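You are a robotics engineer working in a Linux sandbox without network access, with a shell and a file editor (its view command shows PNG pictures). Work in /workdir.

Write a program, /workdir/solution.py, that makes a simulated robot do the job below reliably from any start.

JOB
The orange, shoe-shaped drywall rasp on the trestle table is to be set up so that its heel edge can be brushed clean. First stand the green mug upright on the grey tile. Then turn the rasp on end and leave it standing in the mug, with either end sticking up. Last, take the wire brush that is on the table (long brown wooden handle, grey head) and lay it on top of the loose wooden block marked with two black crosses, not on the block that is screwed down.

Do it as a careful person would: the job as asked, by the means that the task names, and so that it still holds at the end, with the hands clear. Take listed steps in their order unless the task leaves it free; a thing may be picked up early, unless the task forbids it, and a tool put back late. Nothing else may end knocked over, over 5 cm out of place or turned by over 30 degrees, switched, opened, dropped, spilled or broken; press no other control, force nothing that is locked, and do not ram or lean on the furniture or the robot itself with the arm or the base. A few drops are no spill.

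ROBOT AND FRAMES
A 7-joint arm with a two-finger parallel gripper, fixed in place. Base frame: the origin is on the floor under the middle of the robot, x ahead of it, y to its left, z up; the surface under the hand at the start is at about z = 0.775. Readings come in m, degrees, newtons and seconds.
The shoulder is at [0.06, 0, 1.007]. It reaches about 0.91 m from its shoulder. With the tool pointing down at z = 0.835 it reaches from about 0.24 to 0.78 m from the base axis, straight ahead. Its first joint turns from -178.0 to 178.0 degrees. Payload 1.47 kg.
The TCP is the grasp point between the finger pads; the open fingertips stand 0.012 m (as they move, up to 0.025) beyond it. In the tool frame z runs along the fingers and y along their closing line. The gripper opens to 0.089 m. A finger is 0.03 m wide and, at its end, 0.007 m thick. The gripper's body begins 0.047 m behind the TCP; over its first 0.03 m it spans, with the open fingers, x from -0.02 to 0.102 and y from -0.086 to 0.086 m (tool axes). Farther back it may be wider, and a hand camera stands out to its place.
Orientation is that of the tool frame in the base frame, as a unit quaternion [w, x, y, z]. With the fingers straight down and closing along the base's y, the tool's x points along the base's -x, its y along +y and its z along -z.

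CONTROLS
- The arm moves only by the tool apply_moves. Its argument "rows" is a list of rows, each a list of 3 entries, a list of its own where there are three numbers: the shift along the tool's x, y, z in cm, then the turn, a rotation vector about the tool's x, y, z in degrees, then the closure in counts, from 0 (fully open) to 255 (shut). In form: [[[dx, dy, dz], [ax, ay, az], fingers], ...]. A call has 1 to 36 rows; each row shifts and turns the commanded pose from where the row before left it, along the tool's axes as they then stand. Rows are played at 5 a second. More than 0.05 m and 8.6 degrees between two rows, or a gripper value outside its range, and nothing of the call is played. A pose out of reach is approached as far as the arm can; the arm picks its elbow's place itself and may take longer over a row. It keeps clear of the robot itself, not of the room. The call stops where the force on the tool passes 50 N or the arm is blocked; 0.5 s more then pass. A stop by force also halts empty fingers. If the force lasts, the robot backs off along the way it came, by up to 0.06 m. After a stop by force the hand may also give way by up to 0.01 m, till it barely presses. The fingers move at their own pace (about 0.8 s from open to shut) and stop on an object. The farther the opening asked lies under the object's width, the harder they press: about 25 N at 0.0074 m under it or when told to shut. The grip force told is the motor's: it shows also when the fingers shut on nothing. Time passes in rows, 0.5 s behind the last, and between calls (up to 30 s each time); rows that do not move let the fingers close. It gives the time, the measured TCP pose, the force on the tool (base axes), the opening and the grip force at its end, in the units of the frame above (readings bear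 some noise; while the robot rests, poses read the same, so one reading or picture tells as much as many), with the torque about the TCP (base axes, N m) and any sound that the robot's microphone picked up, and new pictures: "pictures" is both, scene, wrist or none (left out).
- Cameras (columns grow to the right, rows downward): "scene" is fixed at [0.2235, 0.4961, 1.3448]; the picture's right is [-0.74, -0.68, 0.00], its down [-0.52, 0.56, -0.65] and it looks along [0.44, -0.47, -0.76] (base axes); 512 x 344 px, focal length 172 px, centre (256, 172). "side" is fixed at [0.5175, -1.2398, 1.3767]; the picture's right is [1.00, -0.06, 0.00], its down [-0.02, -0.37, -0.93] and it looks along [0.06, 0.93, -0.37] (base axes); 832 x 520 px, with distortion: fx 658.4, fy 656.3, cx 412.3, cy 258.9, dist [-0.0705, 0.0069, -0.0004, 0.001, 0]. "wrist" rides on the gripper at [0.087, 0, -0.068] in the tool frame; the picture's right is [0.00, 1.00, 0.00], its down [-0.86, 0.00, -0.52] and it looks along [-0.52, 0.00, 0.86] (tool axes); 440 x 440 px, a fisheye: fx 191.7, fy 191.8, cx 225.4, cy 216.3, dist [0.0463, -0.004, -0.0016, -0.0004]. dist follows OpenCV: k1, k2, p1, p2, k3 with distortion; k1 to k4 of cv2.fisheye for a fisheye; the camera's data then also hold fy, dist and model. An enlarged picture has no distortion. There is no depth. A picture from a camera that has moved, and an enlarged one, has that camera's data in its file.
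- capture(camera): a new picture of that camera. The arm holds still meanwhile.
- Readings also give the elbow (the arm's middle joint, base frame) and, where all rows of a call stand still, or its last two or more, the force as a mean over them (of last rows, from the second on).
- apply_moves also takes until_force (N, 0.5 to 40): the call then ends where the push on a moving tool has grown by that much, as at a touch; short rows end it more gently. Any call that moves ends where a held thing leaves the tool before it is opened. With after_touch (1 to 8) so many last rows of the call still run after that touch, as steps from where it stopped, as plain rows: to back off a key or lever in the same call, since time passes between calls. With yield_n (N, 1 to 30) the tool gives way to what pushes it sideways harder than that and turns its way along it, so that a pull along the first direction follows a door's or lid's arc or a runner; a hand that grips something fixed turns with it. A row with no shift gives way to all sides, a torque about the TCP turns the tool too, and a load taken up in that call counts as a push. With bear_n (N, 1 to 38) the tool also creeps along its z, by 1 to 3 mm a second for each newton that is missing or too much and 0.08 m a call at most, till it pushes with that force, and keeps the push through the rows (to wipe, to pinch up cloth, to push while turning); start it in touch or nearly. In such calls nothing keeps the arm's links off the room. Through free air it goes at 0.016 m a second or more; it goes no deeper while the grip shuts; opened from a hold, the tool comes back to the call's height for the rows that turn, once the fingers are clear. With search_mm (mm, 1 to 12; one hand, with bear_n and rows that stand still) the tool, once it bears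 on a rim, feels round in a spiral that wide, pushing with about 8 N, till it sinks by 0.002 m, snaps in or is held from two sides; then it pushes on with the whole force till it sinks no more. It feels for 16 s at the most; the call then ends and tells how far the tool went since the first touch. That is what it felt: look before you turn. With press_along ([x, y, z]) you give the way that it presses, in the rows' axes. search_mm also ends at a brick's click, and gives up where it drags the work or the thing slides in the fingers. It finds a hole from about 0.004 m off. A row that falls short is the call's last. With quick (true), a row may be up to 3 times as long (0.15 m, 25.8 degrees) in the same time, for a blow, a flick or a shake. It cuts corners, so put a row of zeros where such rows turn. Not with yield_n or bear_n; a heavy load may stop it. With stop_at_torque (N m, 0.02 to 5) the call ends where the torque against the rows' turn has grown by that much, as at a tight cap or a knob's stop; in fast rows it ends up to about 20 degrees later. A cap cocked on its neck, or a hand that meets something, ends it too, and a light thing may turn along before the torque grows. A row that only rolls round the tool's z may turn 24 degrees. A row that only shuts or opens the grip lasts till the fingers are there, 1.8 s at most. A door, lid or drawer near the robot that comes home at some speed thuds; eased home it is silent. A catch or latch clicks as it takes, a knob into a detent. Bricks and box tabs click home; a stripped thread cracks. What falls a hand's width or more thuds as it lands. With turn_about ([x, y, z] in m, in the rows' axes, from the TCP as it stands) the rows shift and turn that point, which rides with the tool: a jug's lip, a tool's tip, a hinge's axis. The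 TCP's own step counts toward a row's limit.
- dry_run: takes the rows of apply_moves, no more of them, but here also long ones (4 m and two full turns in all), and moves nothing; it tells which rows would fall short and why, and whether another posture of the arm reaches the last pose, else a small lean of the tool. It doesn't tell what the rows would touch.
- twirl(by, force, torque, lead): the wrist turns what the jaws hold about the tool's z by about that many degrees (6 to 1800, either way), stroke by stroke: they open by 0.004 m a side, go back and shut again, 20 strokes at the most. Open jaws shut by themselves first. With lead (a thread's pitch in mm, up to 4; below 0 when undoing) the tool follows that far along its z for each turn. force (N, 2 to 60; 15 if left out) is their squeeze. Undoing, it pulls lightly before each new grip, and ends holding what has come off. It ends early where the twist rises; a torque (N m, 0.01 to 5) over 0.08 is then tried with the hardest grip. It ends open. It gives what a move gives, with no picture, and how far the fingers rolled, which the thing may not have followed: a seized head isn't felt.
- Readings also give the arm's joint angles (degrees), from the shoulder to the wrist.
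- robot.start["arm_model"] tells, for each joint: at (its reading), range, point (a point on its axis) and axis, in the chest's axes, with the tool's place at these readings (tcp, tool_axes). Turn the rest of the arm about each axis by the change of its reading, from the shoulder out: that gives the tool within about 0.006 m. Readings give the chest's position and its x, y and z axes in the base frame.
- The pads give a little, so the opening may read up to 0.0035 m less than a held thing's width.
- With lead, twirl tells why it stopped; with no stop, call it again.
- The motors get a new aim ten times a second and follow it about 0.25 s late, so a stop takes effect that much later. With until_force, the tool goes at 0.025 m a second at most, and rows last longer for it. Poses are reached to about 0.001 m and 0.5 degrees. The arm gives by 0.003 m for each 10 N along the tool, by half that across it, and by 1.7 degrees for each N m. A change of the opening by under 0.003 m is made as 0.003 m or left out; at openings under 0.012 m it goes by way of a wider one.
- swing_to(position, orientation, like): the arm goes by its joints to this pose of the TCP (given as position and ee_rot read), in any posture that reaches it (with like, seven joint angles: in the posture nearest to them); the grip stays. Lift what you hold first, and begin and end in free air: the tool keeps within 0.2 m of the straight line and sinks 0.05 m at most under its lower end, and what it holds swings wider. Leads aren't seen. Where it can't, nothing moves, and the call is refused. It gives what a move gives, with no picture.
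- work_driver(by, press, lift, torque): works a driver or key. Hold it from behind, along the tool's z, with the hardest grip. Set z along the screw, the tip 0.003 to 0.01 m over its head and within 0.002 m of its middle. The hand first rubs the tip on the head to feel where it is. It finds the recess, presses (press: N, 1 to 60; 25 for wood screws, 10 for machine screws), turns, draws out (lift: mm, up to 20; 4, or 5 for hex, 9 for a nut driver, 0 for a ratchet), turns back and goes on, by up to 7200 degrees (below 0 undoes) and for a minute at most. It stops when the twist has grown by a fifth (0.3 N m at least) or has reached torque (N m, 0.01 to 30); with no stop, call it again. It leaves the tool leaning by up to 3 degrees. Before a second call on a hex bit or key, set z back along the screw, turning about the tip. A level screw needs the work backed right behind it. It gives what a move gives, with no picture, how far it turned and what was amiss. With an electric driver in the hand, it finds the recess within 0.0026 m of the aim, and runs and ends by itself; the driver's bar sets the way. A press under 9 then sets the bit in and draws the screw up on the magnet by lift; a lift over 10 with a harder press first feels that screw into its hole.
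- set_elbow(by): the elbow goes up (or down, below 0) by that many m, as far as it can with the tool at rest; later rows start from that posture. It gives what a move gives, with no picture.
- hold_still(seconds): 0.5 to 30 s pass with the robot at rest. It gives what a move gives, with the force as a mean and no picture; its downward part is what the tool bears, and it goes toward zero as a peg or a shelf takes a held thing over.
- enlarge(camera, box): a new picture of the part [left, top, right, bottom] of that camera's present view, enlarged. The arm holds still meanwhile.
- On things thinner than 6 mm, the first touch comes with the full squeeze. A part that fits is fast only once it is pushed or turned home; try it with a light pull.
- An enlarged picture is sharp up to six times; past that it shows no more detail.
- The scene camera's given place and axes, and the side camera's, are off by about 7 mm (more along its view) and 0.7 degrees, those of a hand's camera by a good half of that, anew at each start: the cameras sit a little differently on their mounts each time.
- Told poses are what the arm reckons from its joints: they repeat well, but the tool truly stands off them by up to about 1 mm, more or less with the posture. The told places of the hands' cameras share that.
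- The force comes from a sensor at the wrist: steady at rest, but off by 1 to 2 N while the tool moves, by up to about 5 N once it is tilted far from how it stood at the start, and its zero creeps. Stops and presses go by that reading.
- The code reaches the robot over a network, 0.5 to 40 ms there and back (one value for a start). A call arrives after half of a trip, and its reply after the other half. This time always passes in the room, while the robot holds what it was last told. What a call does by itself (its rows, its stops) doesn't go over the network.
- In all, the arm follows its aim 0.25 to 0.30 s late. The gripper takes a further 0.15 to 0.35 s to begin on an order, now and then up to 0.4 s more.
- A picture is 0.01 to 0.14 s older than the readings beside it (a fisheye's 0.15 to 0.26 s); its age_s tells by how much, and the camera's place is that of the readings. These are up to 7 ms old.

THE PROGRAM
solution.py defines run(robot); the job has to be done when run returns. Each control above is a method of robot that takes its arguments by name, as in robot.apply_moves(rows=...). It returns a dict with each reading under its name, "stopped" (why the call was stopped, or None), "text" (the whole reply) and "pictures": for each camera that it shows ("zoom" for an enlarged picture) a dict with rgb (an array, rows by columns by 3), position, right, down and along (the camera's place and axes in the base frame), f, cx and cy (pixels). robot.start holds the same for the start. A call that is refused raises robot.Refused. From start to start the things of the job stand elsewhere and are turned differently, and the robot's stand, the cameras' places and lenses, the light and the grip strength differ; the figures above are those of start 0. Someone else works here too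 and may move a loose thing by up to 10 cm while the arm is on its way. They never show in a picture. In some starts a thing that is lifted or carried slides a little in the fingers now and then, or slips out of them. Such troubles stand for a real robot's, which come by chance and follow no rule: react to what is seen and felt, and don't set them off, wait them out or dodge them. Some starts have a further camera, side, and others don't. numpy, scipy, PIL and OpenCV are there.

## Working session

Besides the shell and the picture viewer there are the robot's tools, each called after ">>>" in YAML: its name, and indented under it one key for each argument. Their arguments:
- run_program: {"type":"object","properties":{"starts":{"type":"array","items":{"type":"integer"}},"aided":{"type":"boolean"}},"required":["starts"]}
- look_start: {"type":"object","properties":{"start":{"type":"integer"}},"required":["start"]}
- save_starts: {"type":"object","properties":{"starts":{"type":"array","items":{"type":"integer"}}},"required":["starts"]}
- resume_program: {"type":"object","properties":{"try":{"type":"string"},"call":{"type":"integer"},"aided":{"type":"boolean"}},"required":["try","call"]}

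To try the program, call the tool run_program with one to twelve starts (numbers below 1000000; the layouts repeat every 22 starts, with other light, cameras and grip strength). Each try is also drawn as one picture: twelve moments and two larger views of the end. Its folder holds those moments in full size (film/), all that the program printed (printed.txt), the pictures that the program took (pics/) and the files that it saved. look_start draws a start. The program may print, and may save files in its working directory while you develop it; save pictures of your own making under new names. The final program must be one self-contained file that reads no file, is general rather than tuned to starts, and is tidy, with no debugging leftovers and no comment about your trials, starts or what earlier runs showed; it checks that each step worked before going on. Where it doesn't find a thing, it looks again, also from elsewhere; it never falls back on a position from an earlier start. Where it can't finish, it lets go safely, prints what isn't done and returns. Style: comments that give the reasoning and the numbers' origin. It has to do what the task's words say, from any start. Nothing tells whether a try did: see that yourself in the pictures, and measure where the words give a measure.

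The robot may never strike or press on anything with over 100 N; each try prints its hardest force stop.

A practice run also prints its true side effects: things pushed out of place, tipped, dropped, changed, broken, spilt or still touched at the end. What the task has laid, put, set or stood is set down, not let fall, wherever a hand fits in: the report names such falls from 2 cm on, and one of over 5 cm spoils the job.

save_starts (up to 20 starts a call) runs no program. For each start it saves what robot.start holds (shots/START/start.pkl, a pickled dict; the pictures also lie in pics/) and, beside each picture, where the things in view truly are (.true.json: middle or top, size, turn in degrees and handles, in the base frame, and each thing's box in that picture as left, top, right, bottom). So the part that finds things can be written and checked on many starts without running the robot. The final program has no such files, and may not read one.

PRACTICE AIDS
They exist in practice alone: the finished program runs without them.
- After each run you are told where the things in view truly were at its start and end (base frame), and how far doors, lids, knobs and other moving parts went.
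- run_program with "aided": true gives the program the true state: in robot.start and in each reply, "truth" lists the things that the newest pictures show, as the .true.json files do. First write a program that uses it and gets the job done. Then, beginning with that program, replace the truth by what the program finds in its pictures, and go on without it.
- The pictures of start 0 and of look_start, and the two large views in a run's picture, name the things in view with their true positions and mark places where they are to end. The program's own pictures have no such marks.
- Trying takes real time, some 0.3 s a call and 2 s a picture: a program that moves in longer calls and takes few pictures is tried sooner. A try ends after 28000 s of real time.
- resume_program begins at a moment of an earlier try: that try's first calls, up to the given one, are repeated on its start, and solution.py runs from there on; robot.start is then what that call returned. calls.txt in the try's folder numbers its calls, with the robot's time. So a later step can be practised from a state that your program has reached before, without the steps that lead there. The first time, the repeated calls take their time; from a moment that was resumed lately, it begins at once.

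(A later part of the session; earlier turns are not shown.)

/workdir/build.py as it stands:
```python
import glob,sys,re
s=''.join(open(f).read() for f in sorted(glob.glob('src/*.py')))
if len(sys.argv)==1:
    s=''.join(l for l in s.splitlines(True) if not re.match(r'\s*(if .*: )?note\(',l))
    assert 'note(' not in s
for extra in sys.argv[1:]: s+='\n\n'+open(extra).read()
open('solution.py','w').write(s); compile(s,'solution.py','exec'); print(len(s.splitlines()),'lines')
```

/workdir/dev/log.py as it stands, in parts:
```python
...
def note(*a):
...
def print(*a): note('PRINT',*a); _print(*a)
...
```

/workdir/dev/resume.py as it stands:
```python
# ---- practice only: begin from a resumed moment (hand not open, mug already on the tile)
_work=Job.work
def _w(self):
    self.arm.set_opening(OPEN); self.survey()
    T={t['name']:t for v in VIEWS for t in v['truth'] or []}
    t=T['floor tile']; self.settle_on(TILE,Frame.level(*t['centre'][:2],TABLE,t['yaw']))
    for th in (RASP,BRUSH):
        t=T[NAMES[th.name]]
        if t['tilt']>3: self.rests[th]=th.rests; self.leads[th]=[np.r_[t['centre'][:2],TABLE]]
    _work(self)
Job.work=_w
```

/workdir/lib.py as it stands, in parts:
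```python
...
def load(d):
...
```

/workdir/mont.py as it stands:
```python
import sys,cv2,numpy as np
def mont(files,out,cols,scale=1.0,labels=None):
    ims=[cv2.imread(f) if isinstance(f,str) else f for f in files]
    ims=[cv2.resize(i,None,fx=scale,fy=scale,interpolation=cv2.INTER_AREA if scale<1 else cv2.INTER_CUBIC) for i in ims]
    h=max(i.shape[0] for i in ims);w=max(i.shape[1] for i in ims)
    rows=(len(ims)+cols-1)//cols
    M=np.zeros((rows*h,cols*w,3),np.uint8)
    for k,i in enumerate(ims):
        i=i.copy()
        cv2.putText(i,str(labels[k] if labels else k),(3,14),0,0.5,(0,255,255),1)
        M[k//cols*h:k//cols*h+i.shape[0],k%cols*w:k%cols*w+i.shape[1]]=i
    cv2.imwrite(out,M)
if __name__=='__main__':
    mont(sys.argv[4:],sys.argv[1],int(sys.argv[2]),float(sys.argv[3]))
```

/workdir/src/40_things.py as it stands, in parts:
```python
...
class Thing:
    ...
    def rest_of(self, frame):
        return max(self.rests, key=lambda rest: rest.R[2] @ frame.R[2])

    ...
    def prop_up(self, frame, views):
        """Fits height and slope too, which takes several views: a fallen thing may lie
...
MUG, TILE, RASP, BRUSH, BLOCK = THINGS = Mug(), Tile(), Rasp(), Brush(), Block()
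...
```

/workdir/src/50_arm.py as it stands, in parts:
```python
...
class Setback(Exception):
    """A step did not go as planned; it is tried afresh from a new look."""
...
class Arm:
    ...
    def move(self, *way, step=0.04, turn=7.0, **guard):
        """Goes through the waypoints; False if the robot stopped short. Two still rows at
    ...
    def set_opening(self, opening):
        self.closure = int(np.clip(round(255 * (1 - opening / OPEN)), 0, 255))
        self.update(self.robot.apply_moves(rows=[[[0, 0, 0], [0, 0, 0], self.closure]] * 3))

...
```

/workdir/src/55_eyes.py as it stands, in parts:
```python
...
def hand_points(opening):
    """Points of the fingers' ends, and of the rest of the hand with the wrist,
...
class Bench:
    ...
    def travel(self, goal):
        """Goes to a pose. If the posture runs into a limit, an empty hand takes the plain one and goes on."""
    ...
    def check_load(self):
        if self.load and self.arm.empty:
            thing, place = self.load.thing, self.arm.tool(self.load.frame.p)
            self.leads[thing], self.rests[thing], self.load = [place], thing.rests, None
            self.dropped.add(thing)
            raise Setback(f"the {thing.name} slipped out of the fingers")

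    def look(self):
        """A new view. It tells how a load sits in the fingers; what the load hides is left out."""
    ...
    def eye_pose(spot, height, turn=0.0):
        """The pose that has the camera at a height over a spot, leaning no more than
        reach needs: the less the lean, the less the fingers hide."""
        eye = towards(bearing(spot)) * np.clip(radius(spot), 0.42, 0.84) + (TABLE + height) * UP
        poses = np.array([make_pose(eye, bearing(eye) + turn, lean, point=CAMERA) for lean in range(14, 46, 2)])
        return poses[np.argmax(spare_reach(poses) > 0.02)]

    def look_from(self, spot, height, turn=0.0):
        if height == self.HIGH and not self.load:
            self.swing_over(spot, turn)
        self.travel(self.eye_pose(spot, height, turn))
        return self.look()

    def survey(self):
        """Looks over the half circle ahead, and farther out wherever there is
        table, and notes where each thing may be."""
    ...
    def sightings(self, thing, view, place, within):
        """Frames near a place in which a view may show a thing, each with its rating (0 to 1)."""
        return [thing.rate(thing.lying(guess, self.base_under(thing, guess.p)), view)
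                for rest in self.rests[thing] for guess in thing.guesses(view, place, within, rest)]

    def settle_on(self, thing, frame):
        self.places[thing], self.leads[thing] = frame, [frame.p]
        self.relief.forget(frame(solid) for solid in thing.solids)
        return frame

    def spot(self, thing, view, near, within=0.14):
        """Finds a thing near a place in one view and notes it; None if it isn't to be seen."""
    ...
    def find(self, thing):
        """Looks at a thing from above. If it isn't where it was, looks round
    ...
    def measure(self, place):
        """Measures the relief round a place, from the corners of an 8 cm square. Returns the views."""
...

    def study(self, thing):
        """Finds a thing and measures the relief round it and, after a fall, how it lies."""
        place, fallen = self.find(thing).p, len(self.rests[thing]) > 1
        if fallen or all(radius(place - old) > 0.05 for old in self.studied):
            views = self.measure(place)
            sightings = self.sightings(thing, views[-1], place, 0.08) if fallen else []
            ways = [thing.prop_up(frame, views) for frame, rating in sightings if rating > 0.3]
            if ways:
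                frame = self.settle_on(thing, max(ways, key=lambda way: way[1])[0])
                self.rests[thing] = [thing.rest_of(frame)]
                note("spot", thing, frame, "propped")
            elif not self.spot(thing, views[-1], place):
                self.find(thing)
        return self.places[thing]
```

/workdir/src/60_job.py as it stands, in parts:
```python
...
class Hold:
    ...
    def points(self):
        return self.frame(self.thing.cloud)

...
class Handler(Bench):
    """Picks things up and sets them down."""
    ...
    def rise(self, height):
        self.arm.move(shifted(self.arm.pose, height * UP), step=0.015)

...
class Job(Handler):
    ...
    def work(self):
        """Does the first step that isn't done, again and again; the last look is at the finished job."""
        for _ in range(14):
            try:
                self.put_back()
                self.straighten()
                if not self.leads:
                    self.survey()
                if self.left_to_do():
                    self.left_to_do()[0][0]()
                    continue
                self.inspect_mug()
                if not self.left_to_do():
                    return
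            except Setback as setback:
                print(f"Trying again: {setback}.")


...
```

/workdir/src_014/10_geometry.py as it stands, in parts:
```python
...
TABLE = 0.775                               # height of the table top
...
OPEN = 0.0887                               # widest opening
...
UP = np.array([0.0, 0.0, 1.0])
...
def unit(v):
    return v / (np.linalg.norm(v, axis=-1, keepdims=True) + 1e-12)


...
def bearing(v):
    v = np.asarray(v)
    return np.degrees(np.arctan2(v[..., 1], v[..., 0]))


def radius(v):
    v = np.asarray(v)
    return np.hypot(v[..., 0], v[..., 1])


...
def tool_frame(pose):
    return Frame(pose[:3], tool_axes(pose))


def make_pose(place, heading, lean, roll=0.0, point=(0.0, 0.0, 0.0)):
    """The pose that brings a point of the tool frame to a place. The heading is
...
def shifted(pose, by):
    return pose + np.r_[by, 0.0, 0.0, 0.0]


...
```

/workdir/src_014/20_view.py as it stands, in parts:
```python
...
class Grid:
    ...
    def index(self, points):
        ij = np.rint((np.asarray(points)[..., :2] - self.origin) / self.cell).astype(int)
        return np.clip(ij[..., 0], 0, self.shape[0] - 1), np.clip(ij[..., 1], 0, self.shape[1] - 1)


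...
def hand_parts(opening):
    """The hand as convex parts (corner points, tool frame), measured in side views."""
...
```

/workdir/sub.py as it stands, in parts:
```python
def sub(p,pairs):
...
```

```bash
cd /workdir && cat runs/01[348]_start*/notes.txt | python3 -c "
import sys,re
cur=[]
for l in sys.stdin:
    if '] prop ' in l:
        x=l.split(); cur.append(round(float(x[-4])*float(x[-1]),2))
    elif 'propped' in l:
        print(l.split()[3],sorted(cur)[::-1],l[l.index('ERR'):].strip() if 'ERR' in l else ''); cur=[]
"; python3 dbg.py 018_start51:54,58,59,52
```

```text
rasp [0.79, 0.66, 0.64] ERR [-11.8, -16.8] -0.9 tilt 93
brush [0.85, 0.49, 0.46] ERR [11.4, -9.7] -0.3 tilt 97
rasp [1.0, 0.93, 0.88] ERR [2.1, -0.7] 0.0 tilt 0
brush [0.97, 0.21] ERR [0.7, -0.9] -0.4 tilt 0
rasp [0.99, 0.94, 0.87] ERR [0.3, -0.5] -0.9 tilt 0
rasp [1.0, 0.95, 0.9] ERR [1.1, -0.9] -0.7 tilt 0
brush [0.88, 0.67, 0.24] ERR [0.6, -0.2] 0.7 tilt 0
rasp [1.0, 0.97, 0.88] ERR [0.6, -0.3] -0.0 tilt 0
brush [0.45, 0.33] ERR [8.2, -9.0] 0.3 tilt 12
rasp [1.0, 0.94, 0.9] ERR [-0.2, -0.3] -0.4 tilt 0
brush [0.84] ERR [14.9, -1.0] 0.0 tilt 90
rasp [0.94, 0.8, 0.73] ERR [1.7, 0.5] -0.2 tilt 0
rasp [0.93, 0.8, 0.75] ERR [1.9, -0.6] -0.6 tilt 0
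rasp [0.94, 0.81, 0.75] ERR [2.6, -0.2] -0.0 tilt 0
brush [0.8, 0.69, 0.57, 0.4, 0.38] ERR [-8.3, -7.2] 0.2 tilt 97
rasp [0.99, 0.94, 0.88] ERR [0.2, 0.4] 0.1 tilt 0
brush [0.85, 0.82, 0.27] ERR [-4.2, 12.2] 0.3 tilt 97
rasp [0.98, 0.94, 0.88] ERR [-1.4, -2.4] 0.8 tilt 5
brush [0.84, 0.64, 0.59] ERR [-13.6, 5.7] 0.3 tilt 90
rasp [1.0, 0.93, 0.9] ERR [-1.9, -1.3] 0.3 tilt 0
brush [0.42, 0.24] ERR [0.5, -9.2] 1.2 tilt 0[ WARN:0@0.501] global loadsave.cpp:275 findDecoder imread_('/workdir/runs/018_start51/pics/000_wrist.png'): can't open/read file: check file path/integrity
Traceback (most recent call last):
  File "/workdir/dbg.py", line 40, in <module>
    r,ks=a.split(':'); R=Run(r)
                         ~~~^^^
  File "/workdir/dbg.py", line 13, in __init__
    s.W=white_of({'rgb':cv2.imread(s.d+'/pics/000_wrist.png')[...,::-1]})
                        ~~~~~~~~~~~~~~~~~~~~~~~~~~~~~~~~~~~~~^^^^^^^^^^
TypeError: 'NoneType' object is not subscriptable
```

View /workdir/v/a.png

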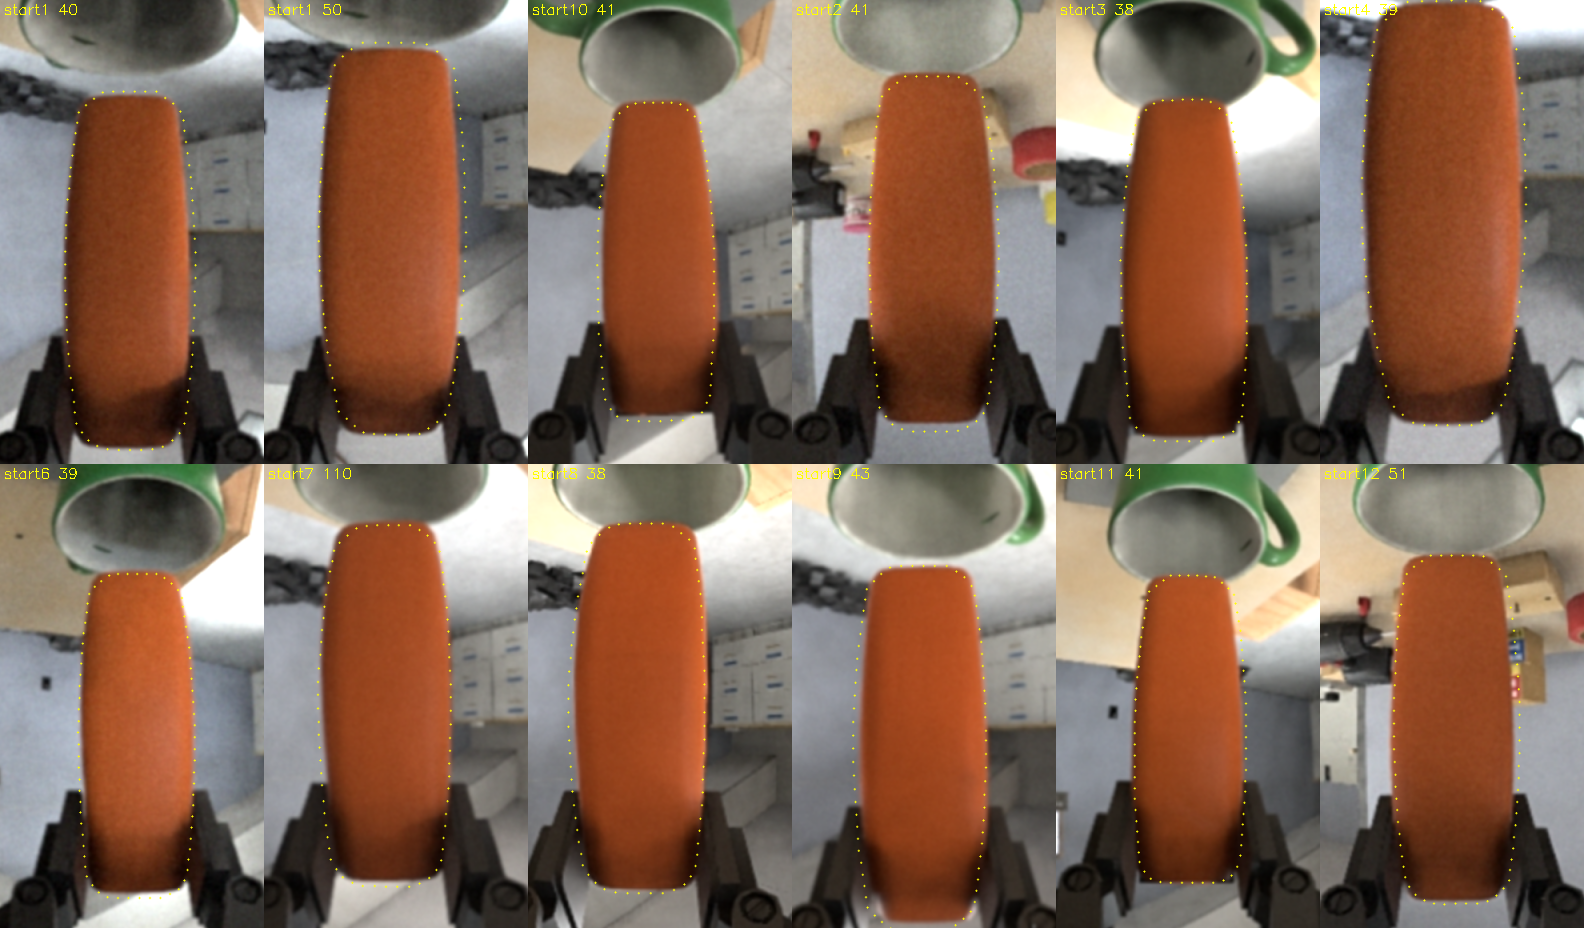

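```bash
cd /workdir && sed -i "s#s.W=white_of({'rgb':cv2.imread(s.d+'/pics/000_wrist.png')\[...,::-1\]})#s.W=white_of({'rgb':cv2.imread(sorted(__import__('glob').glob(s.d+'/pics/*_wrist.png'))[0])[...,::-1]})#" dbg.py && cat dbg.py && python3 dbg.py 018_start51:54,58,59,52
```

```text
import sys,os,glob,pickle,time
import numpy as np, cv2
from mont import mont
def note(*a): pass
for f in sorted(glob.glob('/workdir/src/*.py')): exec(compile(open(f).read(),f,'exec'))
NAMES={MUG:'mug',TILE:'floor tile',RASP:'drywall rasp',BRUSH:'wire brush',BLOCK:'marked block'}
BY={t.name:t for t in THINGS}
def rundir(r): return glob.glob(f'/workdir/runs/*{r}')[-1] if not os.path.isdir(r) else r
class Run:
    def __init__(s,r):
        s.d=rundir(r); s.L=pickle.load(open(s.d+'/log.pkl','rb')); z=np.load(s.d+'/relief.npz'); s.C=Frame(z['Cp'],z['CR'])
        s.relief=Relief(); s.relief.heights=z['h']; s.relief.ranges=np.where(z['k'],0.1,np.inf)
        s.W=white_of({'rgb':cv2.imread(sorted(__import__('glob').glob(s.d+'/pics/*_wrist.png'))[0])[...,::-1]})
    def view(s,k):
        e=s.L[k]; v=View(e['pic'],tool_frame(e['pose']),e['width'],s.W,s.C); v.rgb=untint(v.tints)
        v.T={t['name']:t for t in e['truth'] or []}; v.load=e['load'] and Hold(BY[e['load'][0]],Frame(*e['load'][1:]),e['width'],None); v.pose=e['pose']
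        return v
def bgr(a): return np.clip(a,0,255).astype(np.uint8)[...,::-1].copy()
def untint(t):
    g=t[...,0]-(t[...,1]+t[...,2])/3
    return np.exp(np.stack([g+t[...,1],g,g+t[...,2]],-1))-4
def hcol(H,top=0.16): return cv2.applyColorMap(np.clip(H/top*255,0,255).astype(np.uint8),cv2.COLORMAP_TURBO)
def pic(v,k=1.5,mask=True):
    a=v.rgb*min(2.5,170/np.percentile(v.rgb[60:300,80:360],75))
    im=cv2.resize(bgr(a),None,fx=k,fy=k,interpolation=cv2.INTER_CUBIC)
    if mask:
        cs,_=cv2.findContours(cv2.resize(np.uint8(v.clear),None,fx=k,fy=k),cv2.RETR_LIST,cv2.CHAIN_APPROX_NONE); cv2.drawContours(im,cs,-1,(255,0,255),1)
    return im
def draw(im,view,parts,frame,k=1.5,col=(0,255,255)):
    for c in parts:
        c=c[0] if isinstance(c,tuple) else c
        for q in view.project(outline(frame(c),view.camera.p,0.004)[0]): cv2.circle(im,(int((q[0]+.5)*k),int((q[1]+.5)*k)),1,col,-1)
    return im
def tf(v,th):
    t=v.T[NAMES[th]]; c=np.array(t['centre'])-(0.017*towards(t['yaw']) if th is MUG else 0)
    return Frame.level(c[0],c[1],t['foot_top_z'][0],t['yaw'])
if __name__=='__main__':
    out=[];lab=[]
    for a in sys.argv[1:]:
        r,ks=a.split(':'); R=Run(r)
        for k in ks.split(','):
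            v=R.view(int(k)); im=pic(v,1.2)
            if v.load: draw(im,v,v.load.thing.parts,v.tool*v.load.frame,1.2)
            out.append(im); lab.append(f'{r} {k}')
    mont(out,'v/a.png',min(len(out),3 if len(out)<7 else 4),1 if len(out)<7 else .8,lab)
```

View /workdir/v/a.png

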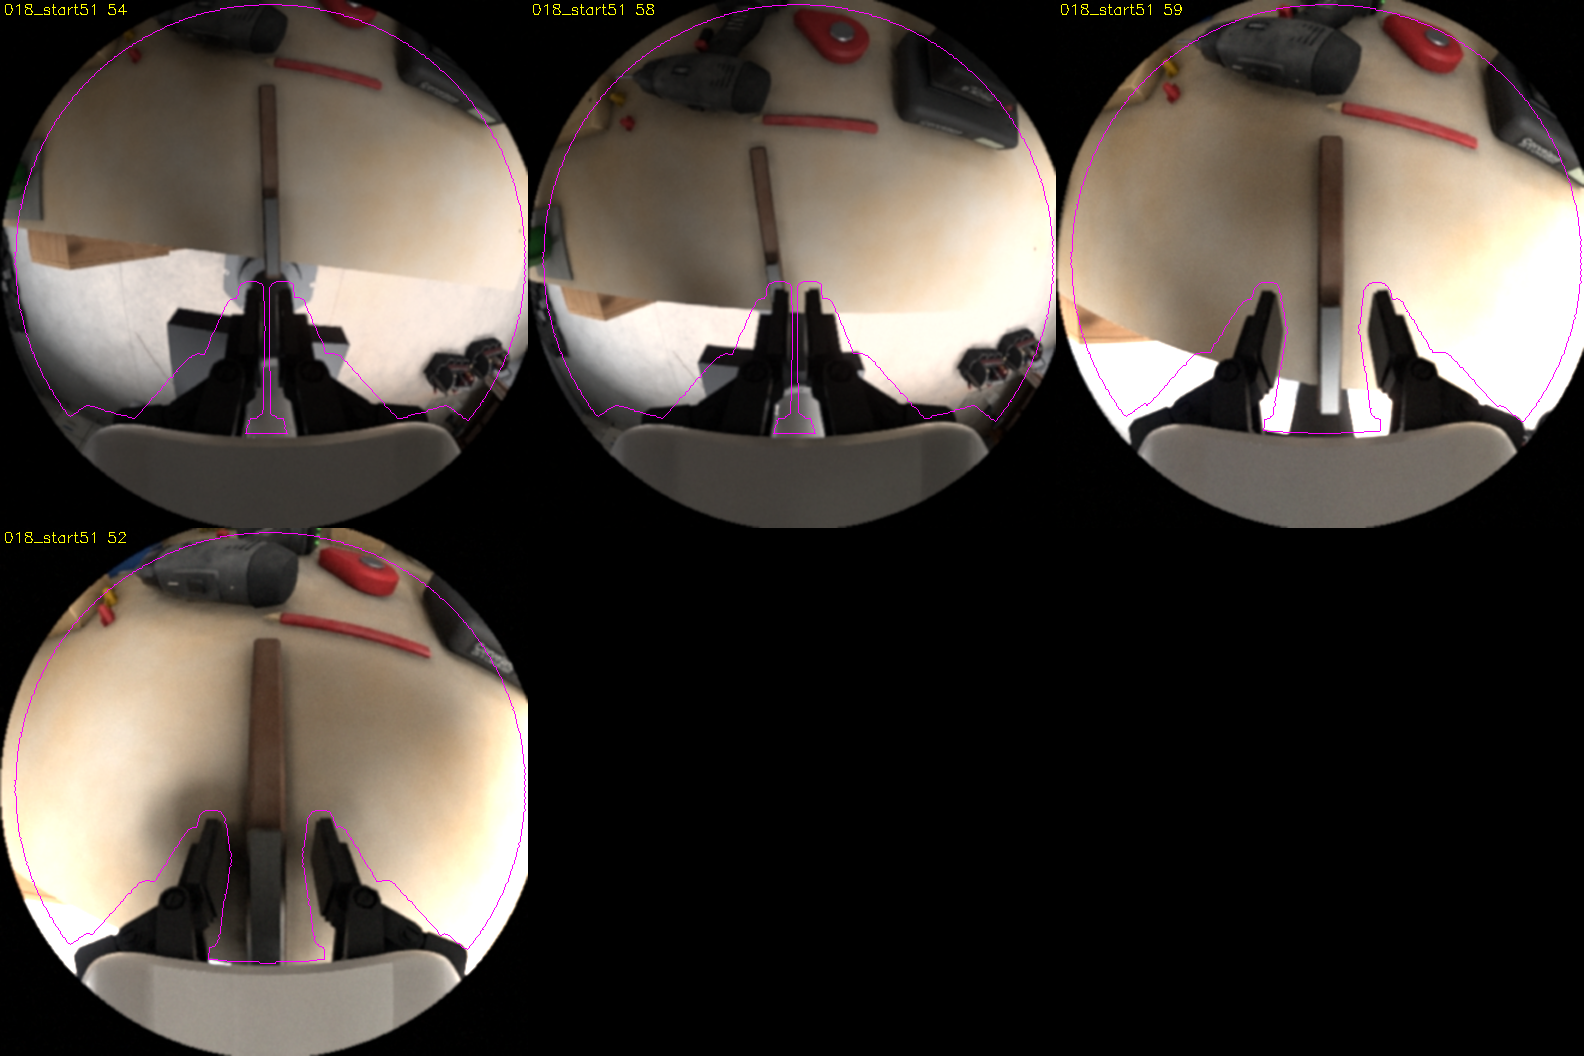

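```bash
cd /workdir && python3 - <<'EOF'
from sub import sub
sub('src/55_eyes.py',[
('''        self.travel(self.eye_pose(spot, height, turn))
        return self.look()
''','''        self.travel(self.eye_pose(spot, height, turn))
        if self.arm.closure and not self.load:
            self.arm.set_opening(OPEN)      # shut fingers hide what lies right below
        return self.look()
'''),
(('    def study(',None),'''    def study(self, thing):
        """Finds a thing and measures the relief round it and, after a fall, how it lies."""
        fallen = thing.tumbles and (thing in self.dropped or self.rests[thing] != thing.rests[:1])
        self.rests[thing] = thing.rests if fallen else thing.rests[:1]
        found = self.find(thing)
        if fallen or len(self.rests[thing]) > 1:
            views = self.measure(found.p)
            guesses = [found] + [frame for view in views[1::2]
                                 for frame, rating in self.sightings(thing, view, found.p, 0.08) if rating > 0.3]
            # The ratings of two ways of lying may differ by a few hundredths only; upright is the likeliest.
            frame, _ = max((thing.prop_up(guess, views) for guess in guesses),
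                           key=lambda way: way[1] + 0.03 * way[0].R[2, 2].clip(0))
            self.rests[thing] = [thing.rest_of(self.settle_on(thing, frame))]
            note("spot", thing, frame, "propped")
        elif all(radius(found.p - old) > 0.05 for old in self.studied):
            if not self.spot(thing, self.measure(found.p)[-1], found.p):
                self.find(thing)
        return self.places[thing]
''')])
sub('src/55_eyes.py',[
('''        fallen = thing.tumbles and (thing in self.dropped or self.rests[thing] != thing.rests[:1])
        self.rests[thing] = thing.rests if fallen else thing.rests[:1]
        found = self.find(thing)
        if fallen or len(self.rests[thing]) > 1:
''','''        if thing in self.dropped or self.rests[thing] != thing.rests[:1]:
            self.rests[thing] = thing.rests
        found = self.find(thing)
        if len(self.rests[thing]) > 1:
'''),
('''            self.leads[thing], self.rests[thing], self.load = [place], thing.rests, None
''','''            self.leads[thing], self.load = [place], None
''')])
sub('src/60_job.py',[('range(14):','range(18):')])
EOF
python3 build.py dev/log.py dev/resume.py; grep -n "\.rests" src/5*.py src/6*.py
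```

```text
1623 lines
src/55_eyes.py:32:        self.rests = {thing: thing.rests[:1] for thing in THINGS}      # the ways in which it may lie
src/55_eyes.py:153:                for rest in self.rests[thing] for guess in thing.guesses(view, place, within, rest)]
src/55_eyes.py:183:                self.rests[thing] = thing.rests
src/55_eyes.py:212:        if thing in self.dropped or self.rests[thing] != thing.rests[:1]:
src/55_eyes.py:213:            self.rests[thing] = thing.rests
src/55_eyes.py:215:        if len(self.rests[thing]) > 1:
src/55_eyes.py:222:            self.rests[thing] = [thing.rest_of(self.settle_on(thing, frame))]
src/60_job.py:147:            self.rests[thing] = thing.rests
src/60_job.py:320:        self.rests[RASP] = RASP.rests
src/60_job.py:346:            self.rests[RASP] = RASP.rests
```

>>> resume_program:
  try: "013_start18"
  call: 138
  aided: true

```text
start 18: the program ran to its end; ended at 552 s after 188 calls; force stops 0; side effects: none; picture: runs/020_start18/film.png
truly, at the start (base frame, m): mug middle [0.3, -0.3, 0.822], turned 145.0 degrees; floor tile middle [0.673, 0.095, 0.779], turned 108.0 degrees; drywall rasp middle [0.898, -0.035, 0.798], turned -40.0 degrees; wire brush middle [0.105, -0.593, 0.788], turned -94.0 degrees; marked block middle [0.602, -0.678, 0.794], turned -57.0 degrees; screw gun middle [0.588, -0.389, 0.809], turned 30.0 degrees; screw gun direction switch middle [0.584, -0.375, 0.812], slid to 0.0 (shut 0.0, open 0.008); carpenter pencil middle [0.417, -0.417, 0.779], turned 45.0 degrees; screw gun chuck middle [0.643, -0.295, 0.807], turned to -0.0 degrees (shut 0.0, open 360.0); screw gun trigger middle [0.607, -0.389, 0.809], slid to -0.0 (shut 0.0, open 0.008); wire nut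 middle [0.626, -0.23, 0.788], turned -45.0 degrees; wire nut middle [0.675, -0.244, 0.788], turned -45.0 degrees; chalk line reel middle [0.507, -0.515, 0.792], turned 15.0 degrees; battery pack middle [0.357, -0.598, 0.861], turned -135.0 degrees; battery pack middle [0.643, -0.493, 0.812], turned 30.0 degrees
truly, at the end (base frame, m): mug middle [0.632, 0.094, 0.831], turned 167.0 degrees; floor tile middle [0.673, 0.095, 0.779], turned 108.0 degrees; drywall rasp middle [0.649, 0.082, 0.857], turned 88.0 degrees; wire brush middle [0.587, -0.647, 0.826], turned -35.0 degrees; marked block middle [0.602, -0.678, 0.794], turned -57.0 degrees; first cleat screw middle [0.799, -0.12, 0.819], slid to 0.0 (shut 0.0, open 0.01); second cleat screw middle [0.764, -0.156, 0.819], slid to 0.0 (shut 0.0, open 0.01); wire nut middle [0.626, -0.23, 0.788], turned -45.0 degrees; wire nut middle [0.675, -0.244, 0.788], turned -45.0 degrees; screwdriver middle [0.972, -0.004, 0.787], turned -43.0 degrees; screw gun chuck middle [0.643, -0.295, 0.807], turned to -0.0 degrees (shut 0.0, open 360.0)
truly, parts that move: screw gun direction switch slides from 0 (shut) to 8 (open) mm: 0 at the start, 0 to 0 on the way, 0 at the end; screw gun chuck turns from 0 (shut) to 360 (open) degrees: -0 at the start, -0 to -0 on the way, -0 at the end; screw gun trigger slides from 0 (shut) to 8 (open) mm: -0 at the start, -0 to -0 on the way, -0 at the end; pack six release button turns from 0 (shut) to 12 (open) degrees: -0 at the start, -0 to -0 on the way, -0 at the end; table charger switch turns from 0 (shut) to 52 (open) degrees: -0 at the start, -0 to -0 on the way, -0 at the end; third cleat screw slides from 0 (shut) to 16 (open) mm: -0 at the start, -0 to -0 on the way, -0 at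 the end; pack five release button turns from 0 (shut) to 12 (open) degrees: -0 at the start, -0 to -0 on the way, -0 at the end; second cleat screw slides from 0 (shut) to 10 (open) mm: 0 at the start, 0 to 0 on the way, 0 at the end
Trying again: the rasp slipped out of the fingers.
Trying again: the rasp slipped out of the fingers.
```

```bash
cd /workdir && grep -E "PRINT|SHORT|choose|touch|grip|spot (rasp|mug)|prop|refit|orange|inhand" runs/020_start18/notes.txt | cut -c1-200 | head -70
```

```text
[c50 v15] spot rasp F([915.6, -38.6, 775.0] rv[0.0, 0.0, 154.7]) 1.0000 ERR [0.6, 0.4] -1.3 tilt 0
[c58 v19] spot rasp F([916.6, -38.6, 775.0] rv[0.0, 0.0, 154.7]) 1.0000 ERR [1.6, 0.4] -1.3 tilt 0
[c60 v20] spot mug F([651.4, 91.9, 784.0] rv[0.0, 0.0, 165.0]) 1.0000 ERR [2.8, 0.7] -2.0 tilt 0
[c68 v24] spot mug F([651.4, 90.9, 784.0] rv[0.0, 0.0, 165.0]) 1.0000 ERR [2.8, -0.3] -2.0 tilt 0
[c70 v25] spot rasp F([915.6, -38.6, 775.0] rv[0.0, 0.0, 155.5]) 1.0000 ERR [0.6, 0.4] -0.5 tilt 0
[c70 v25] choose [0.8639, -0.0151, 0.8112, -24.4829, 35.0, 0.0] 0.0231
[c74 v26] spot rasp F([916.6, -39.6, 775.0] rv[0.0, 0.0, 155.5]) 1.0000 ERR [1.6, -0.6] -0.5 tilt 0
[c76 v27] spot rasp F([917.4, -39.1, 775.0] rv[0.0, 0.0, 155.5]) 1.0000 ERR [2.4, -0.1] -0.5 tilt 0
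[c77 v27] grip 0.0419 {'stopped': None, 't': 351.6, 'wrist_force': [-0.2, 0.3, 0.0], 'torque': [-0.04, -0.04, 0.01], 'width': 0.0384, 'finger_force': 23.1, 'joint angles': [-4.5, 62.4, 9.7, 59.0, -42.
[c78 v27] inhand apply_moves t=353.2 d(tool)=[-1.0, -1.0, -1.0] tilt 0 vs 0 foot 0.809 w 0.0384 F [-0.3, -0.1, -1.2] T [0.03, 0.03, 0.02]
[c78 v27] choose [0.6514, 0.0739, 0.9193, -90.0, -55.1223, 0.0] 0.0223
[c80 v27] inhand apply_moves t=355.0 d(tool)=[-45.0, -1.0, 75.0] tilt 0 vs 4 foot 0.775 w 0.0275 F [-0.5, 0.3, 0.1] T [-0.05, -0.06, 0.0]
[c80 v27] PRINT Trying again: the rasp slipped out of the fingers.
[c83 v28] spot mug F([651.4, 91.9, 784.0] rv[0.0, 0.0, 165.0]) 1.0000 ERR [2.8, 0.7] -2.0 tilt 0
[c85 v29] orange 0.0000
[c87 v30] spot rasp F([903.6, -34.6, 775.0] rv[0.0, 0.0, 152.8]) 1.0000 ERR [0.6, 1.4] -0.2 tilt 0
[c95 v34] prop rasp F([903.6, -34.6, 775.0] rv[0.0, 0.0, 152.8]) 1.0000 1.0000 -0.0016 0.0047 1.0000
[c95 v34] prop rasp F([903.6, -34.6, 775.0] rv[0.0, 0.0, 153.1]) 1.0000 1.0000 -0.0016 0.0047 1.0000
[c95 v34] prop rasp F([891.6, -52.6, 797.5] rv[28.4, 114.9, 109.1]) 0.9728 0.9728 -0.0000 0.0032 1.0000
[c95 v34] prop rasp F([911.6, -15.6, 797.5] rv[91.0, -22.4, -21.3]) 0.9294 0.9294 -0.0046 -0.0046 1.0000
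[c95 v34] prop rasp F([903.6, -35.0, 775.0] rv[0.0, 0.0, 152.8]) 1.0000 1.0000 -0.0016 0.0047 1.0000
[c95 v34] prop rasp F([892.3, -53.0, 797.5] rv[27.9, 115.3, 109.4]) 0.9766 0.9766 -0.0000 0.0032 1.0000
[c95 v34] prop rasp F([911.6, -15.6, 797.5] rv[90.9, -23.1, -21.9]) 0.9283 0.9283 -0.0046 -0.0046 1.0000
[c95 v34] spot rasp F([903.6, -34.6, 775.0] rv[0.0, 0.0, 152.8]) propped ERR [0.6, 1.4] -0.2 tilt 0
[c95 v34] choose [0.8526, -0.0084, 0.8109, -27.2113, 40.0, 0.0] 0.0226
[c99 v35] spot rasp F([904.3, -35.3, 775.0] rv[0.0, 0.0, 153.1]) 1.0000 ERR [1.3, 0.7] 0.1 tilt 0
[c101 v36] spot rasp F([905.0, -35.3, 775.0] rv[0.0, 0.0, 152.8]) 1.0000 ERR [2.0, 0.7] -0.2 tilt 0
[c102 v36] grip 0.0419 {'stopped': None, 't': 390.4, 'wrist_force': [-0.2, 0.2, 0.1], 'torque': [-0.03, 0.03, 0.01], 'width': 0.0384, 'finger_force': 23.1, 'joint angles': [2.3, 57.8, -1.8, 68.3, -44.
[c103 v36] inhand apply_moves t=391.7 d(tool)=[-26.0, 1.0, 24.0] tilt 0 vs 0 foot 0.775 w 0.0275 F [-0.2, 0.1, -0.3] T [-0.04, -0.05, -0.01]
[c103 v36] PRINT Trying again: the rasp slipped out of the fingers.
[c106 v37] spot mug F([651.4, 91.9, 784.0] rv[0.0, 0.0, 165.0]) 1.0000 ERR [2.8, 0.7] -2.0 tilt 0
[c108 v38] orange 0.0000
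[c110 v39] spot rasp F([900.6, -33.9, 775.0] rv[0.0, 0.0, 152.2]) 1.0000 ERR [0.6, 1.1] -0.8 tilt 0
[c118 v43] prop rasp F([900.6, -33.9, 775.0] rv[0.0, 0.0, 152.2]) 1.0000 1.0000 -0.0048 0.0048 1.0000
[c118 v43] prop rasp F([900.6, -33.9, 775.0] rv[0.0, 0.0, 152.2]) 1.0000 1.0000 -0.0048 0.0048 1.0000
[c118 v43] prop rasp F([889.6, -51.9, 797.5] rv[28.4, 114.9, 109.1]) 0.9728 0.9728 -0.0000 0.0032 1.0000
[c118 v43] prop rasp F([909.6, -14.9, 797.5] rv[90.9, -23.1, -21.9]) 0.9375 0.9375 -0.0047 -0.0047 1.0000
[c118 v43] prop rasp F([901.6, -33.9, 775.0] rv[0.0, 0.0, 152.2]) 1.0000 1.0000 -0.0048 0.0047 1.0000
[c118 v43] prop rasp F([889.6, -51.9, 797.5] rv[28.4, 114.9, 109.1]) 0.9728 0.9728 -0.0000 0.0032 1.0000
[c118 v43] prop rasp F([909.4, -14.7, 797.5] rv[90.9, -23.1, -21.9]) 0.9375 0.9375 -0.0047 -0.0047 1.0000
[c118 v43] spot rasp F([900.6, -33.9, 775.0] rv[0.0, 0.0, 152.2]) propped ERR [0.6, 1.1] -0.8 tilt 0
[c118 v43] choose [0.851, -0.0078, 0.8112, -27.7569, 30.0, 0.0] 0.0204
[c122 v44] spot rasp F([901.9, -34.9, 775.0] rv[0.0, 0.0, 152.8]) 1.0000 ERR [1.9, 0.1] -0.2 tilt 0
[c124 v45] spot rasp F([902.2, -34.9, 775.0] rv[0.0, 0.0, 152.5]) 1.0000 ERR [2.2, 0.1] -0.5 tilt 0
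[c125 v45] grip 0.0419 {'stopped': None, 't': 426.4, 'wrist_force': [-0.1, 0.1, 0.2], 'torque': [-0.03, -0.04, 0.01], 'width': 0.0384, 'finger_force': 22.9, 'joint angles': [0.5, 61.0, 2.3, 58.9, -27.
[c126 v45] inhand apply_moves t=428.0 d(tool)=[-2.0, 0.0, -1.0] tilt 0 vs 0 foot 0.809 w 0.0384 F [-0.3, 0.2, -1.6] T [-0.02, 0.01, -0.01]
[c126 v45] choose [0.6514, 0.0744, 0.9181, -90.0, -60.0604, 0.0] 0.0224
[c128 v45] inhand apply_moves t=435.0 d(tool)=[-1.0, 1.0, -1.0] tilt 90 vs 90 foot 0.904 w 0.0384 F [0.6, 0.0, -1.3] T [-0.03, 0.04, 0.1]
[c129 v46] refit 1.0000 [-1.1, 0.3, -1.5]
[c129 v46] spot mug F([649.7, 88.9, 784.0] rv[0.0, 0.0, 165.0]) 1.0000 ERR [1.2, -2.3] -2.0 tilt 0
[c130 v46] inhand apply_moves t=440.4 d(tool)=[-2.0, 0.0, -2.0] tilt 89 vs 90 foot 0.802 w 0.0384 F [0.3, 0.1, -1.4] T [-0.02, 0.01, 0.07]
[c131 v46] inhand apply_moves t=442.6 d(tool)=[-1.0, 0.0, -2.0] tilt 90 vs 90 foot 0.791 w 0.0384 F [0.3, -0.1, 0.0] T [0.05, -0.06, 0.03]
[c131 v46] touch True [-0.0002, 0.0, -0.0033, -0.2613, -0.0956, 0.1308] {'stopped': "stopped in row 8: the force on the tool changed by as much as was asked; the commanded pose now lies on the row's l
[c136 v47] spot mug F([650.7, 93.9, 784.0] rv[0.0, 0.0, 165.0]) 0.8472 ERR [2.2, 3.7] -2.0 tilt 0
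[c138 v48] orange 0.3750
[c166 v62] choose [0.106, -0.6052, 0.8061, -93.2073, 46.0, 0.0] 0.0498
[c173 v64] grip 0.0220 {'stopped': None, 't': 521.9, 'wrist_force': [-0.8, 0.4, 0.1], 'torque': [-0.04, -0.08, 0.08], 'width': 0.0219, 'finger_force': 22.7, 'joint angles': [-68.4, 33.2, -14.2, 130.3,
[c174 v64] inhand apply_moves t=523.5 d(tool)=[1.0, 0.0, 1.0] tilt 0 vs 0 foot 0.810 w 0.0219 F [-0.9, 0.4, -0.8] T [-0.04, -0.1, 0.1]
[c174 v64] choose [0.5946, -0.6529, 0.844, -35.3817, 45.9768, 0.0] 0.0297
[c176 v64] inhand apply_moves t=530.0 d(tool)=[0.0, 0.0, 1.0] tilt 0 vs 0 foot 0.861 w 0.0219 F [-0.4, 0.3, -1.2] T [-0.05, -0.05, 0.0]
[c178 v65] inhand apply_moves t=533.1 d(tool)=[0.0, -0.0, 1.0] tilt 0 vs 0 foot 0.820 w 0.0219 F [-0.5, 0.4, -1.0] T [-0.04, -0.05, 0.01]
[c179 v65] inhand apply_moves t=535.0 d(tool)=[1.0, -1.0, 1.0] tilt 0 vs 0 foot 0.813 w 0.0219 F [-0.6, 0.3, 0.4] T [-0.09, -0.11, 0.04]
[c179 v65] touch True [0.0001, -0.0004, 0.0003, 0.2111, 0.341, 0.1011] {'stopped': "stopped in row 7: the force on the tool changed by as much as was asked; the commanded pose now lies on the row's li
[c186 v67] spot mug F([651.1, 94.6, 784.0] rv[0.0, 0.0, 170.0]) 0.9609 ERR [2.5, 4.4] 3.0 tilt 0
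[c188 v68] orange 0.3438
```

```bash
cd /workdir && cat > dev/flip.py <<'EOF'
# ---- practice only: tip things over on purpose to try the recovery
FLIP={'rasp':2,'brush':2,'mug':0}
_pick=Handler.pick
def _p(self,thing,grasp,width,opening):
    if thing is MUG: CTX['free']=self.places[MUG].p.copy()
    _pick(self,thing,grasp,width,opening)
    up=(self.arm.tool*self.load.frame).R[2,2]
    if FLIP[thing.name] and up>-0.5:
        FLIP[thing.name]-=1
        p=self.arm.pose.copy()
        if thing is RASP and up>0.5:
            spot=unit(CTX['free']*[1,1,0])*0.50
            p=make_pose(spot+(TABLE+0.1)*UP,bearing(spot),p[4]); self.travel(p)
        opts=[p+[0,0,0,0,0,s*66] for s in(1,-1)]
        p=min(opts,key=lambda q:(tool_frame(q)*self.load.frame).R[2,2])
        low=tool_frame(p)(np.vstack(hand_points(OPEN)[:1]+(np.vstack(hand_parts(OPEN)),self.load.points())))[:,2].min()
        p[2]+=TABLE+0.012-low
        self.arm.move(np.r_[self.arm.pose[:2],p[2]+0.04,self.arm.pose[3:]],shifted(p,0.04*UP),p)
        note('PRINT tipping',thing,self.arm.pose)
        c=self.arm.closure; self.arm.set_opening(OPEN); self.arm.robot.hold_still(seconds=1.0); self.rise(0.08); self.arm.set_opening(OPEN*(1-c/255))
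        l=self.load; self.load=None; self.leads[thing]=[tool_frame(p)(l.frame.p)]; self.dropped.add(thing)
        raise Setback('tipped')
Handler.pick=_p
EOF
python3 build.py dev/log.py dev/flip.py
```

```text
1635 lines
```

>>> run_program:
  starts: [52,53,56,64]
  aided: true

```text
start 52: the program ran to its end; ended at 500 s after 281 calls; force stops 0; side effects: none; picture: runs/021_start52/film.png
truly, at the start (base frame, m): mug middle [0.41, 0.268, 0.822], turned -72.0 degrees; floor tile middle [0.433, 0.506, 0.779], turned -32.0 degrees; drywall rasp middle [0.618, 0.596, 0.798], turned -143.0 degrees; wire brush middle [0.442, -0.028, 0.788], turned -118.0 degrees; marked block middle [0.882, -0.063, 0.794], turned -11.0 degrees; carpenter pencil middle [0.59, 0.0, 0.779], turned 90.0 degrees; battery pack middle [0.675, -0.17, 0.861], turned -90.0 degrees; screw gun middle [0.691, 0.141, 0.809], turned 75.0 degrees; screw gun direction switch middle [0.678, 0.148, 0.812], slid to 0.0 (shut 0.0, open 0.008)
truly, at the end (base frame, m): mug middle [0.422, 0.482, 0.831], turned -88.0 degrees; floor tile middle [0.433, 0.506, 0.779], turned -32.0 degrees; drywall rasp middle [0.429, 0.492, 0.855], turned -45.0 degrees; wire brush middle [0.886, -0.06, 0.826], turned 180.0 degrees; marked block middle [0.882, -0.063, 0.794], turned -11.0 degrees; second cleat screw middle [0.65, 0.43, 0.819], slid to 0.0 (shut 0.0, open 0.01); first cleat screw middle [0.65, 0.48, 0.819], slid to 0.0 (shut 0.0, open 0.01); wire nut middle [0.605, 0.28, 0.788], turned 0.0 degrees; wire nut middle [0.65, 0.305, 0.788], turned 0.0 degrees; screw gun chuck middle [0.664, 0.246, 0.807], turned to -0.0 degrees (shut 0.0, open 360.0); screwdriver middle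 [0.69, 0.685, 0.787], turned 2.0 degrees
truly, parts that move: screw gun direction switch slides from 0 (shut) to 8 (open) mm: 0 at the start, 0 to 0 on the way, 0 at the end; screw gun chuck turns from 0 (shut) to 360 (open) degrees: -0 at the start, -0 to -0 on the way, -0 at the end; table charger switch turns from 0 (shut) to 52 (open) degrees: -0 at the start, -0 to -0 on the way, -0 at the end; pack five release button turns from 0 (shut) to 12 (open) degrees: -0 at the start, -0 to -0 on the way, -0 at the end; third cleat screw slides from 0 (shut) to 16 (open) mm: -0 at the start, -0 to -0 on the way, -0 at the end; screw gun trigger slides from 0 (shut) to 8 (open) mm: -0 at the start, -0 to -0 on the way, -0 at the end; pack six release button turns from 0 (shut) to 12 (open) degrees: -0 at the start, -0 to -0 on the way, -0 at the end; first cleat screw slides from 0 (shut) to 10 (open) mm: 0 at the start, 0 to 0 on the way, 0 at the end
Trying again: tipped.
Trying again: tipped.
Trying again: tipped.
Trying again: tipped.

start 53: the program ran to its end; ended at 853 s after 485 calls; force stops 0; side effects: small tote wirebrush8 on the floor; small tote wirebrush8 was dropped, not set down; picture: runs/021_start53/film.png
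truly, at the start (base frame, m): mug middle [0.415, -0.311, 0.822], turned 50.0 degrees; floor tile middle [0.672, 0.132, 0.779], turned 56.0 degrees; drywall rasp middle [0.824, -0.01, 0.798], turned -41.0 degrees; wire brush middle [0.151, -0.401, 0.788], turned -170.0 degrees; marked block middle [0.615, -0.629, 0.794], turned -35.0 degrees; battery pack middle [0.357, -0.597, 0.861], turned -135.0 degrees; pack six release button middle [0.317, -0.638, 0.86], turned to -0.0 degrees (shut 0.0, open 12.0); table charger switch middle [0.288, -0.641, 0.837], turned to -0.0 degrees (shut 0.0, open 52.0); carpenter pencil middle [0.417, -0.417, 0.779], turned 45.0 degrees; table charger middle [0.333, -0.615, 0.803], turned -135.0 degrees
truly, at the end (base frame, m): mug middle [0.65, 0.149, 0.831], turned 145.0 degrees; floor tile middle [0.672, 0.132, 0.779], turned 56.0 degrees; drywall rasp middle [0.666, 0.13, 0.857], turned 93.0 degrees; wire brush middle [0.28, -0.176, 0.014], turned -121.0 degrees; marked block middle [0.615, -0.629, 0.794], turned -35.0 degrees; table charger switch middle [0.288, -0.641, 0.837], turned to -0.0 degrees (shut 0.0, open 52.0); battery pack middle [0.357, -0.597, 0.861], turned -135.0 degrees; pack six release button middle [0.317, -0.638, 0.86], turned to -0.0 degrees (shut 0.0, open 12.0); carpenter pencil middle [0.417, -0.417, 0.779], turned 45.0 degrees; table charger middle [0.333, -0.615, 0.803], turned -135.0 degrees
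truly, parts that move: pack six release button turns from 0 (shut) to 12 (open) degrees: -0 at the start, -0 to -0 on the way, -0 at the end; table charger switch turns from 0 (shut) to 52 (open) degrees: -0 at the start, -0 to -0 on the way, -0 at the end; screw gun direction switch slides from 0 (shut) to 8 (open) mm: 0 at the start, 0 to 0 on the way, 0 at the end; screw gun trigger slides from 0 (shut) to 8 (open) mm: -0 at the start, -0 to -0 on the way, -0 at the end; screw gun chuck turns from 0 (shut) to 360 (open) degrees: -0 at the start, -0 to -0 on the way, 0 at the end; third cleat screw slides from 0 (shut) to 16 (open) mm: -0 at the start, -0 to -0 on the way, -0 at the end; pack five release button turns from 0 (shut) to 12 (open) degrees: -0 at the start, -0 to -0 on the way, -0 at the end; first cleat screw slides from 0 (shut) to 10 (open) mm: 0 at the start, 0 to 0 on the way, 0 at the end
Trying again: tipped.
Trying again: tipped.
Trying again: tipped.
Trying again: tipped.
Trying again: the arm stopped on its way: out of reach.
Giving up: the brush is nowhere to be seen.
Not done: lay the brush on the marked block.

start 56: the program ran to its end; ended at 524 s after 294 calls; force stops 0; side effects: none; picture: runs/021_start56/film.png
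truly, at the start (base frame, m): mug middle [0.492, 0.146, 0.822], turned 71.0 degrees; floor tile middle [0.393, 0.539, 0.779], turned 1.0 degrees; drywall rasp middle [0.607, 0.601, 0.798], turned 32.0 degrees; wire brush middle [0.438, -0.11, 0.788], turned 140.0 degrees; marked block middle [0.88, -0.01, 0.794], turned 10.0 degrees; wire nut middle [0.605, 0.28, 0.788], turned 0.0 degrees
truly, at the end (base frame, m): mug middle [0.395, 0.556, 0.831], turned 96.0 degrees; floor tile middle [0.393, 0.539, 0.779], turned 1.0 degrees; drywall rasp middle [0.402, 0.533, 0.857], turned 135.0 degrees; wire brush middle [0.894, -0.007, 0.826], turned -170.0 degrees; marked block middle [0.88, -0.01, 0.794], turned 10.0 degrees; first cleat screw middle [0.65, 0.48, 0.819], slid to 0.0 (shut 0.0, open 0.01); second cleat screw middle [0.65, 0.43, 0.819], slid to 0.0 (shut 0.0, open 0.01); wire nut middle [0.605, 0.28, 0.788], turned 0.0 degrees; wire nut middle [0.65, 0.305, 0.788], turned 0.0 degrees; screwdriver middle [0.69, 0.685, 0.787], turned 2.0 degrees; screw gun chuck middle [0.664, 0.246, 0.807], turned to 0.0 degrees (shut 0.0, open 360.0)
truly, parts that move: screw gun chuck turns from 0 (shut) to 360 (open) degrees: -0 at the start, -0 to -0 on the way, 0 at the end; third cleat screw slides from 0 (shut) to 16 (open) mm: -0 at the start, -0 to -0 on the way, -0 at the end; screw gun direction switch slides from 0 (shut) to 8 (open) mm: 0 at the start, 0 to 0 on the way, 0 at the end; screw gun trigger slides from 0 (shut) to 8 (open) mm: -0 at the start, -0 to -0 on the way, -0 at the end; pack six release button turns from 0 (shut) to 12 (open) degrees: -0 at the start, -0 to -0 on the way, -0 at the end; table charger switch turns from 0 (shut) to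 52 (open) degrees: -0 at the start, -0 to -0 on the way, -0 at the end; pack five release button turns from 0 (shut) to 12 (open) degrees: -0 at the start, -0 to -0 on the way, -0 at the end; first cleat screw slides from 0 (shut) to 10 (open) mm: 0 at the start, 0 to 0 on the way, 0 at the end
Trying again: the rasp is no longer where it was.
Trying again: tipped.
Trying again: tipped.
Trying again: tipped.
Trying again: tipped.

start 64: the program ran to its end; ended at 518 s after 290 calls; force stops 0; side effects: none; picture: runs/021_start64/film.png
truly, at the start (base frame, m): mug middle [0.387, 0.162, 0.822], turned -107.0 degrees; floor tile middle [0.451, 0.365, 0.779], turned -126.0 degrees; drywall rasp middle [0.583, 0.577, 0.798], turned -133.0 degrees; wire brush middle [0.451, -0.214, 0.788], turned -179.0 degrees; marked block middle [0.912, -0.039, 0.794], turned -177.0 degrees; battery pack middle [0.675, -0.17, 0.861], turned -90.0 degrees; table charger switch middle [0.657, -0.25, 0.837], turned to -0.0 degrees (shut 0.0, open 52.0); table charger middle [0.67, -0.2, 0.803], turned -90.0 degrees; carpenter pencil middle [0.59, 0.0, 0.779], turned 90.0 degrees
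truly, at the end (base frame, m): mug middle [0.451, 0.345, 0.831], turned -97.0 degrees; floor tile middle [0.451, 0.365, 0.779], turned -126.0 degrees; drywall rasp middle [0.455, 0.352, 0.855], turned -78.0 degrees; wire brush middle [0.902, -0.039, 0.826], turned -177.0 degrees; marked block middle [0.912, -0.039, 0.794], turned -177.0 degrees; wire nut middle [0.605, 0.28, 0.788], turned 0.0 degrees; second cleat screw middle [0.65, 0.43, 0.819], slid to 0.0 (shut 0.0, open 0.01); wire nut middle [0.65, 0.305, 0.788], turned 0.0 degrees; screw gun chuck middle [0.664, 0.246, 0.807], turned to -0.0 degrees (shut 0.0, open 360.0); first cleat screw middle [0.65, 0.48, 0.819], slid to 0.0 (shut 0.0, open 0.01); screw gun direction switch middle [0.678, 0.148, 0.812], slid to 0.0 (shut 0.0, open 0.008); screw gun middle [0.691, 0.141, 0.809], turned 75.0 degrees; screw gun trigger middle [0.704, 0.154, 0.809], slid to -0.0 (shut 0.0, open 0.008); carpenter pencil middle [0.59, 0.0, 0.779], turned 90.0 degrees
truly, parts that move: table charger switch turns from 0 (shut) to 52 (open) degrees: -0 at the start, -0 to -0 on the way, -0 at the end; pack six release button turns from 0 (shut) to 12 (open) degrees: -0 at the start, -0 to -0 on the way, -0 at the end; screw gun direction switch slides from 0 (shut) to 8 (open) mm: 0 at the start, 0 to 0 on the way, 0 at the end; screw gun trigger slides from 0 (shut) to 8 (open) mm: -0 at the start, -0 to -0 on the way, -0 at the end; screw gun chuck turns from 0 (shut) to 360 (open) degrees: -0 at the start, -0 to -0 on the way, -0 at the end; third cleat screw slides from 0 (shut) to 16 (open) mm: -0 at the start, -0 to -0 on the way, -0 at the end; first cleat screw slides from 0 (shut) to 10 (open) mm: 0 at the start, 0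 to 0 on the way, 0 at the end; second cleat screw slides from 0 (shut) to 10 (open) mm: 0 at the start, 0 to 0 on the way, 0 at the end
Trying again: tipped.
Trying again: tipped.
Trying again: tipped.
Trying again: tipped.
```

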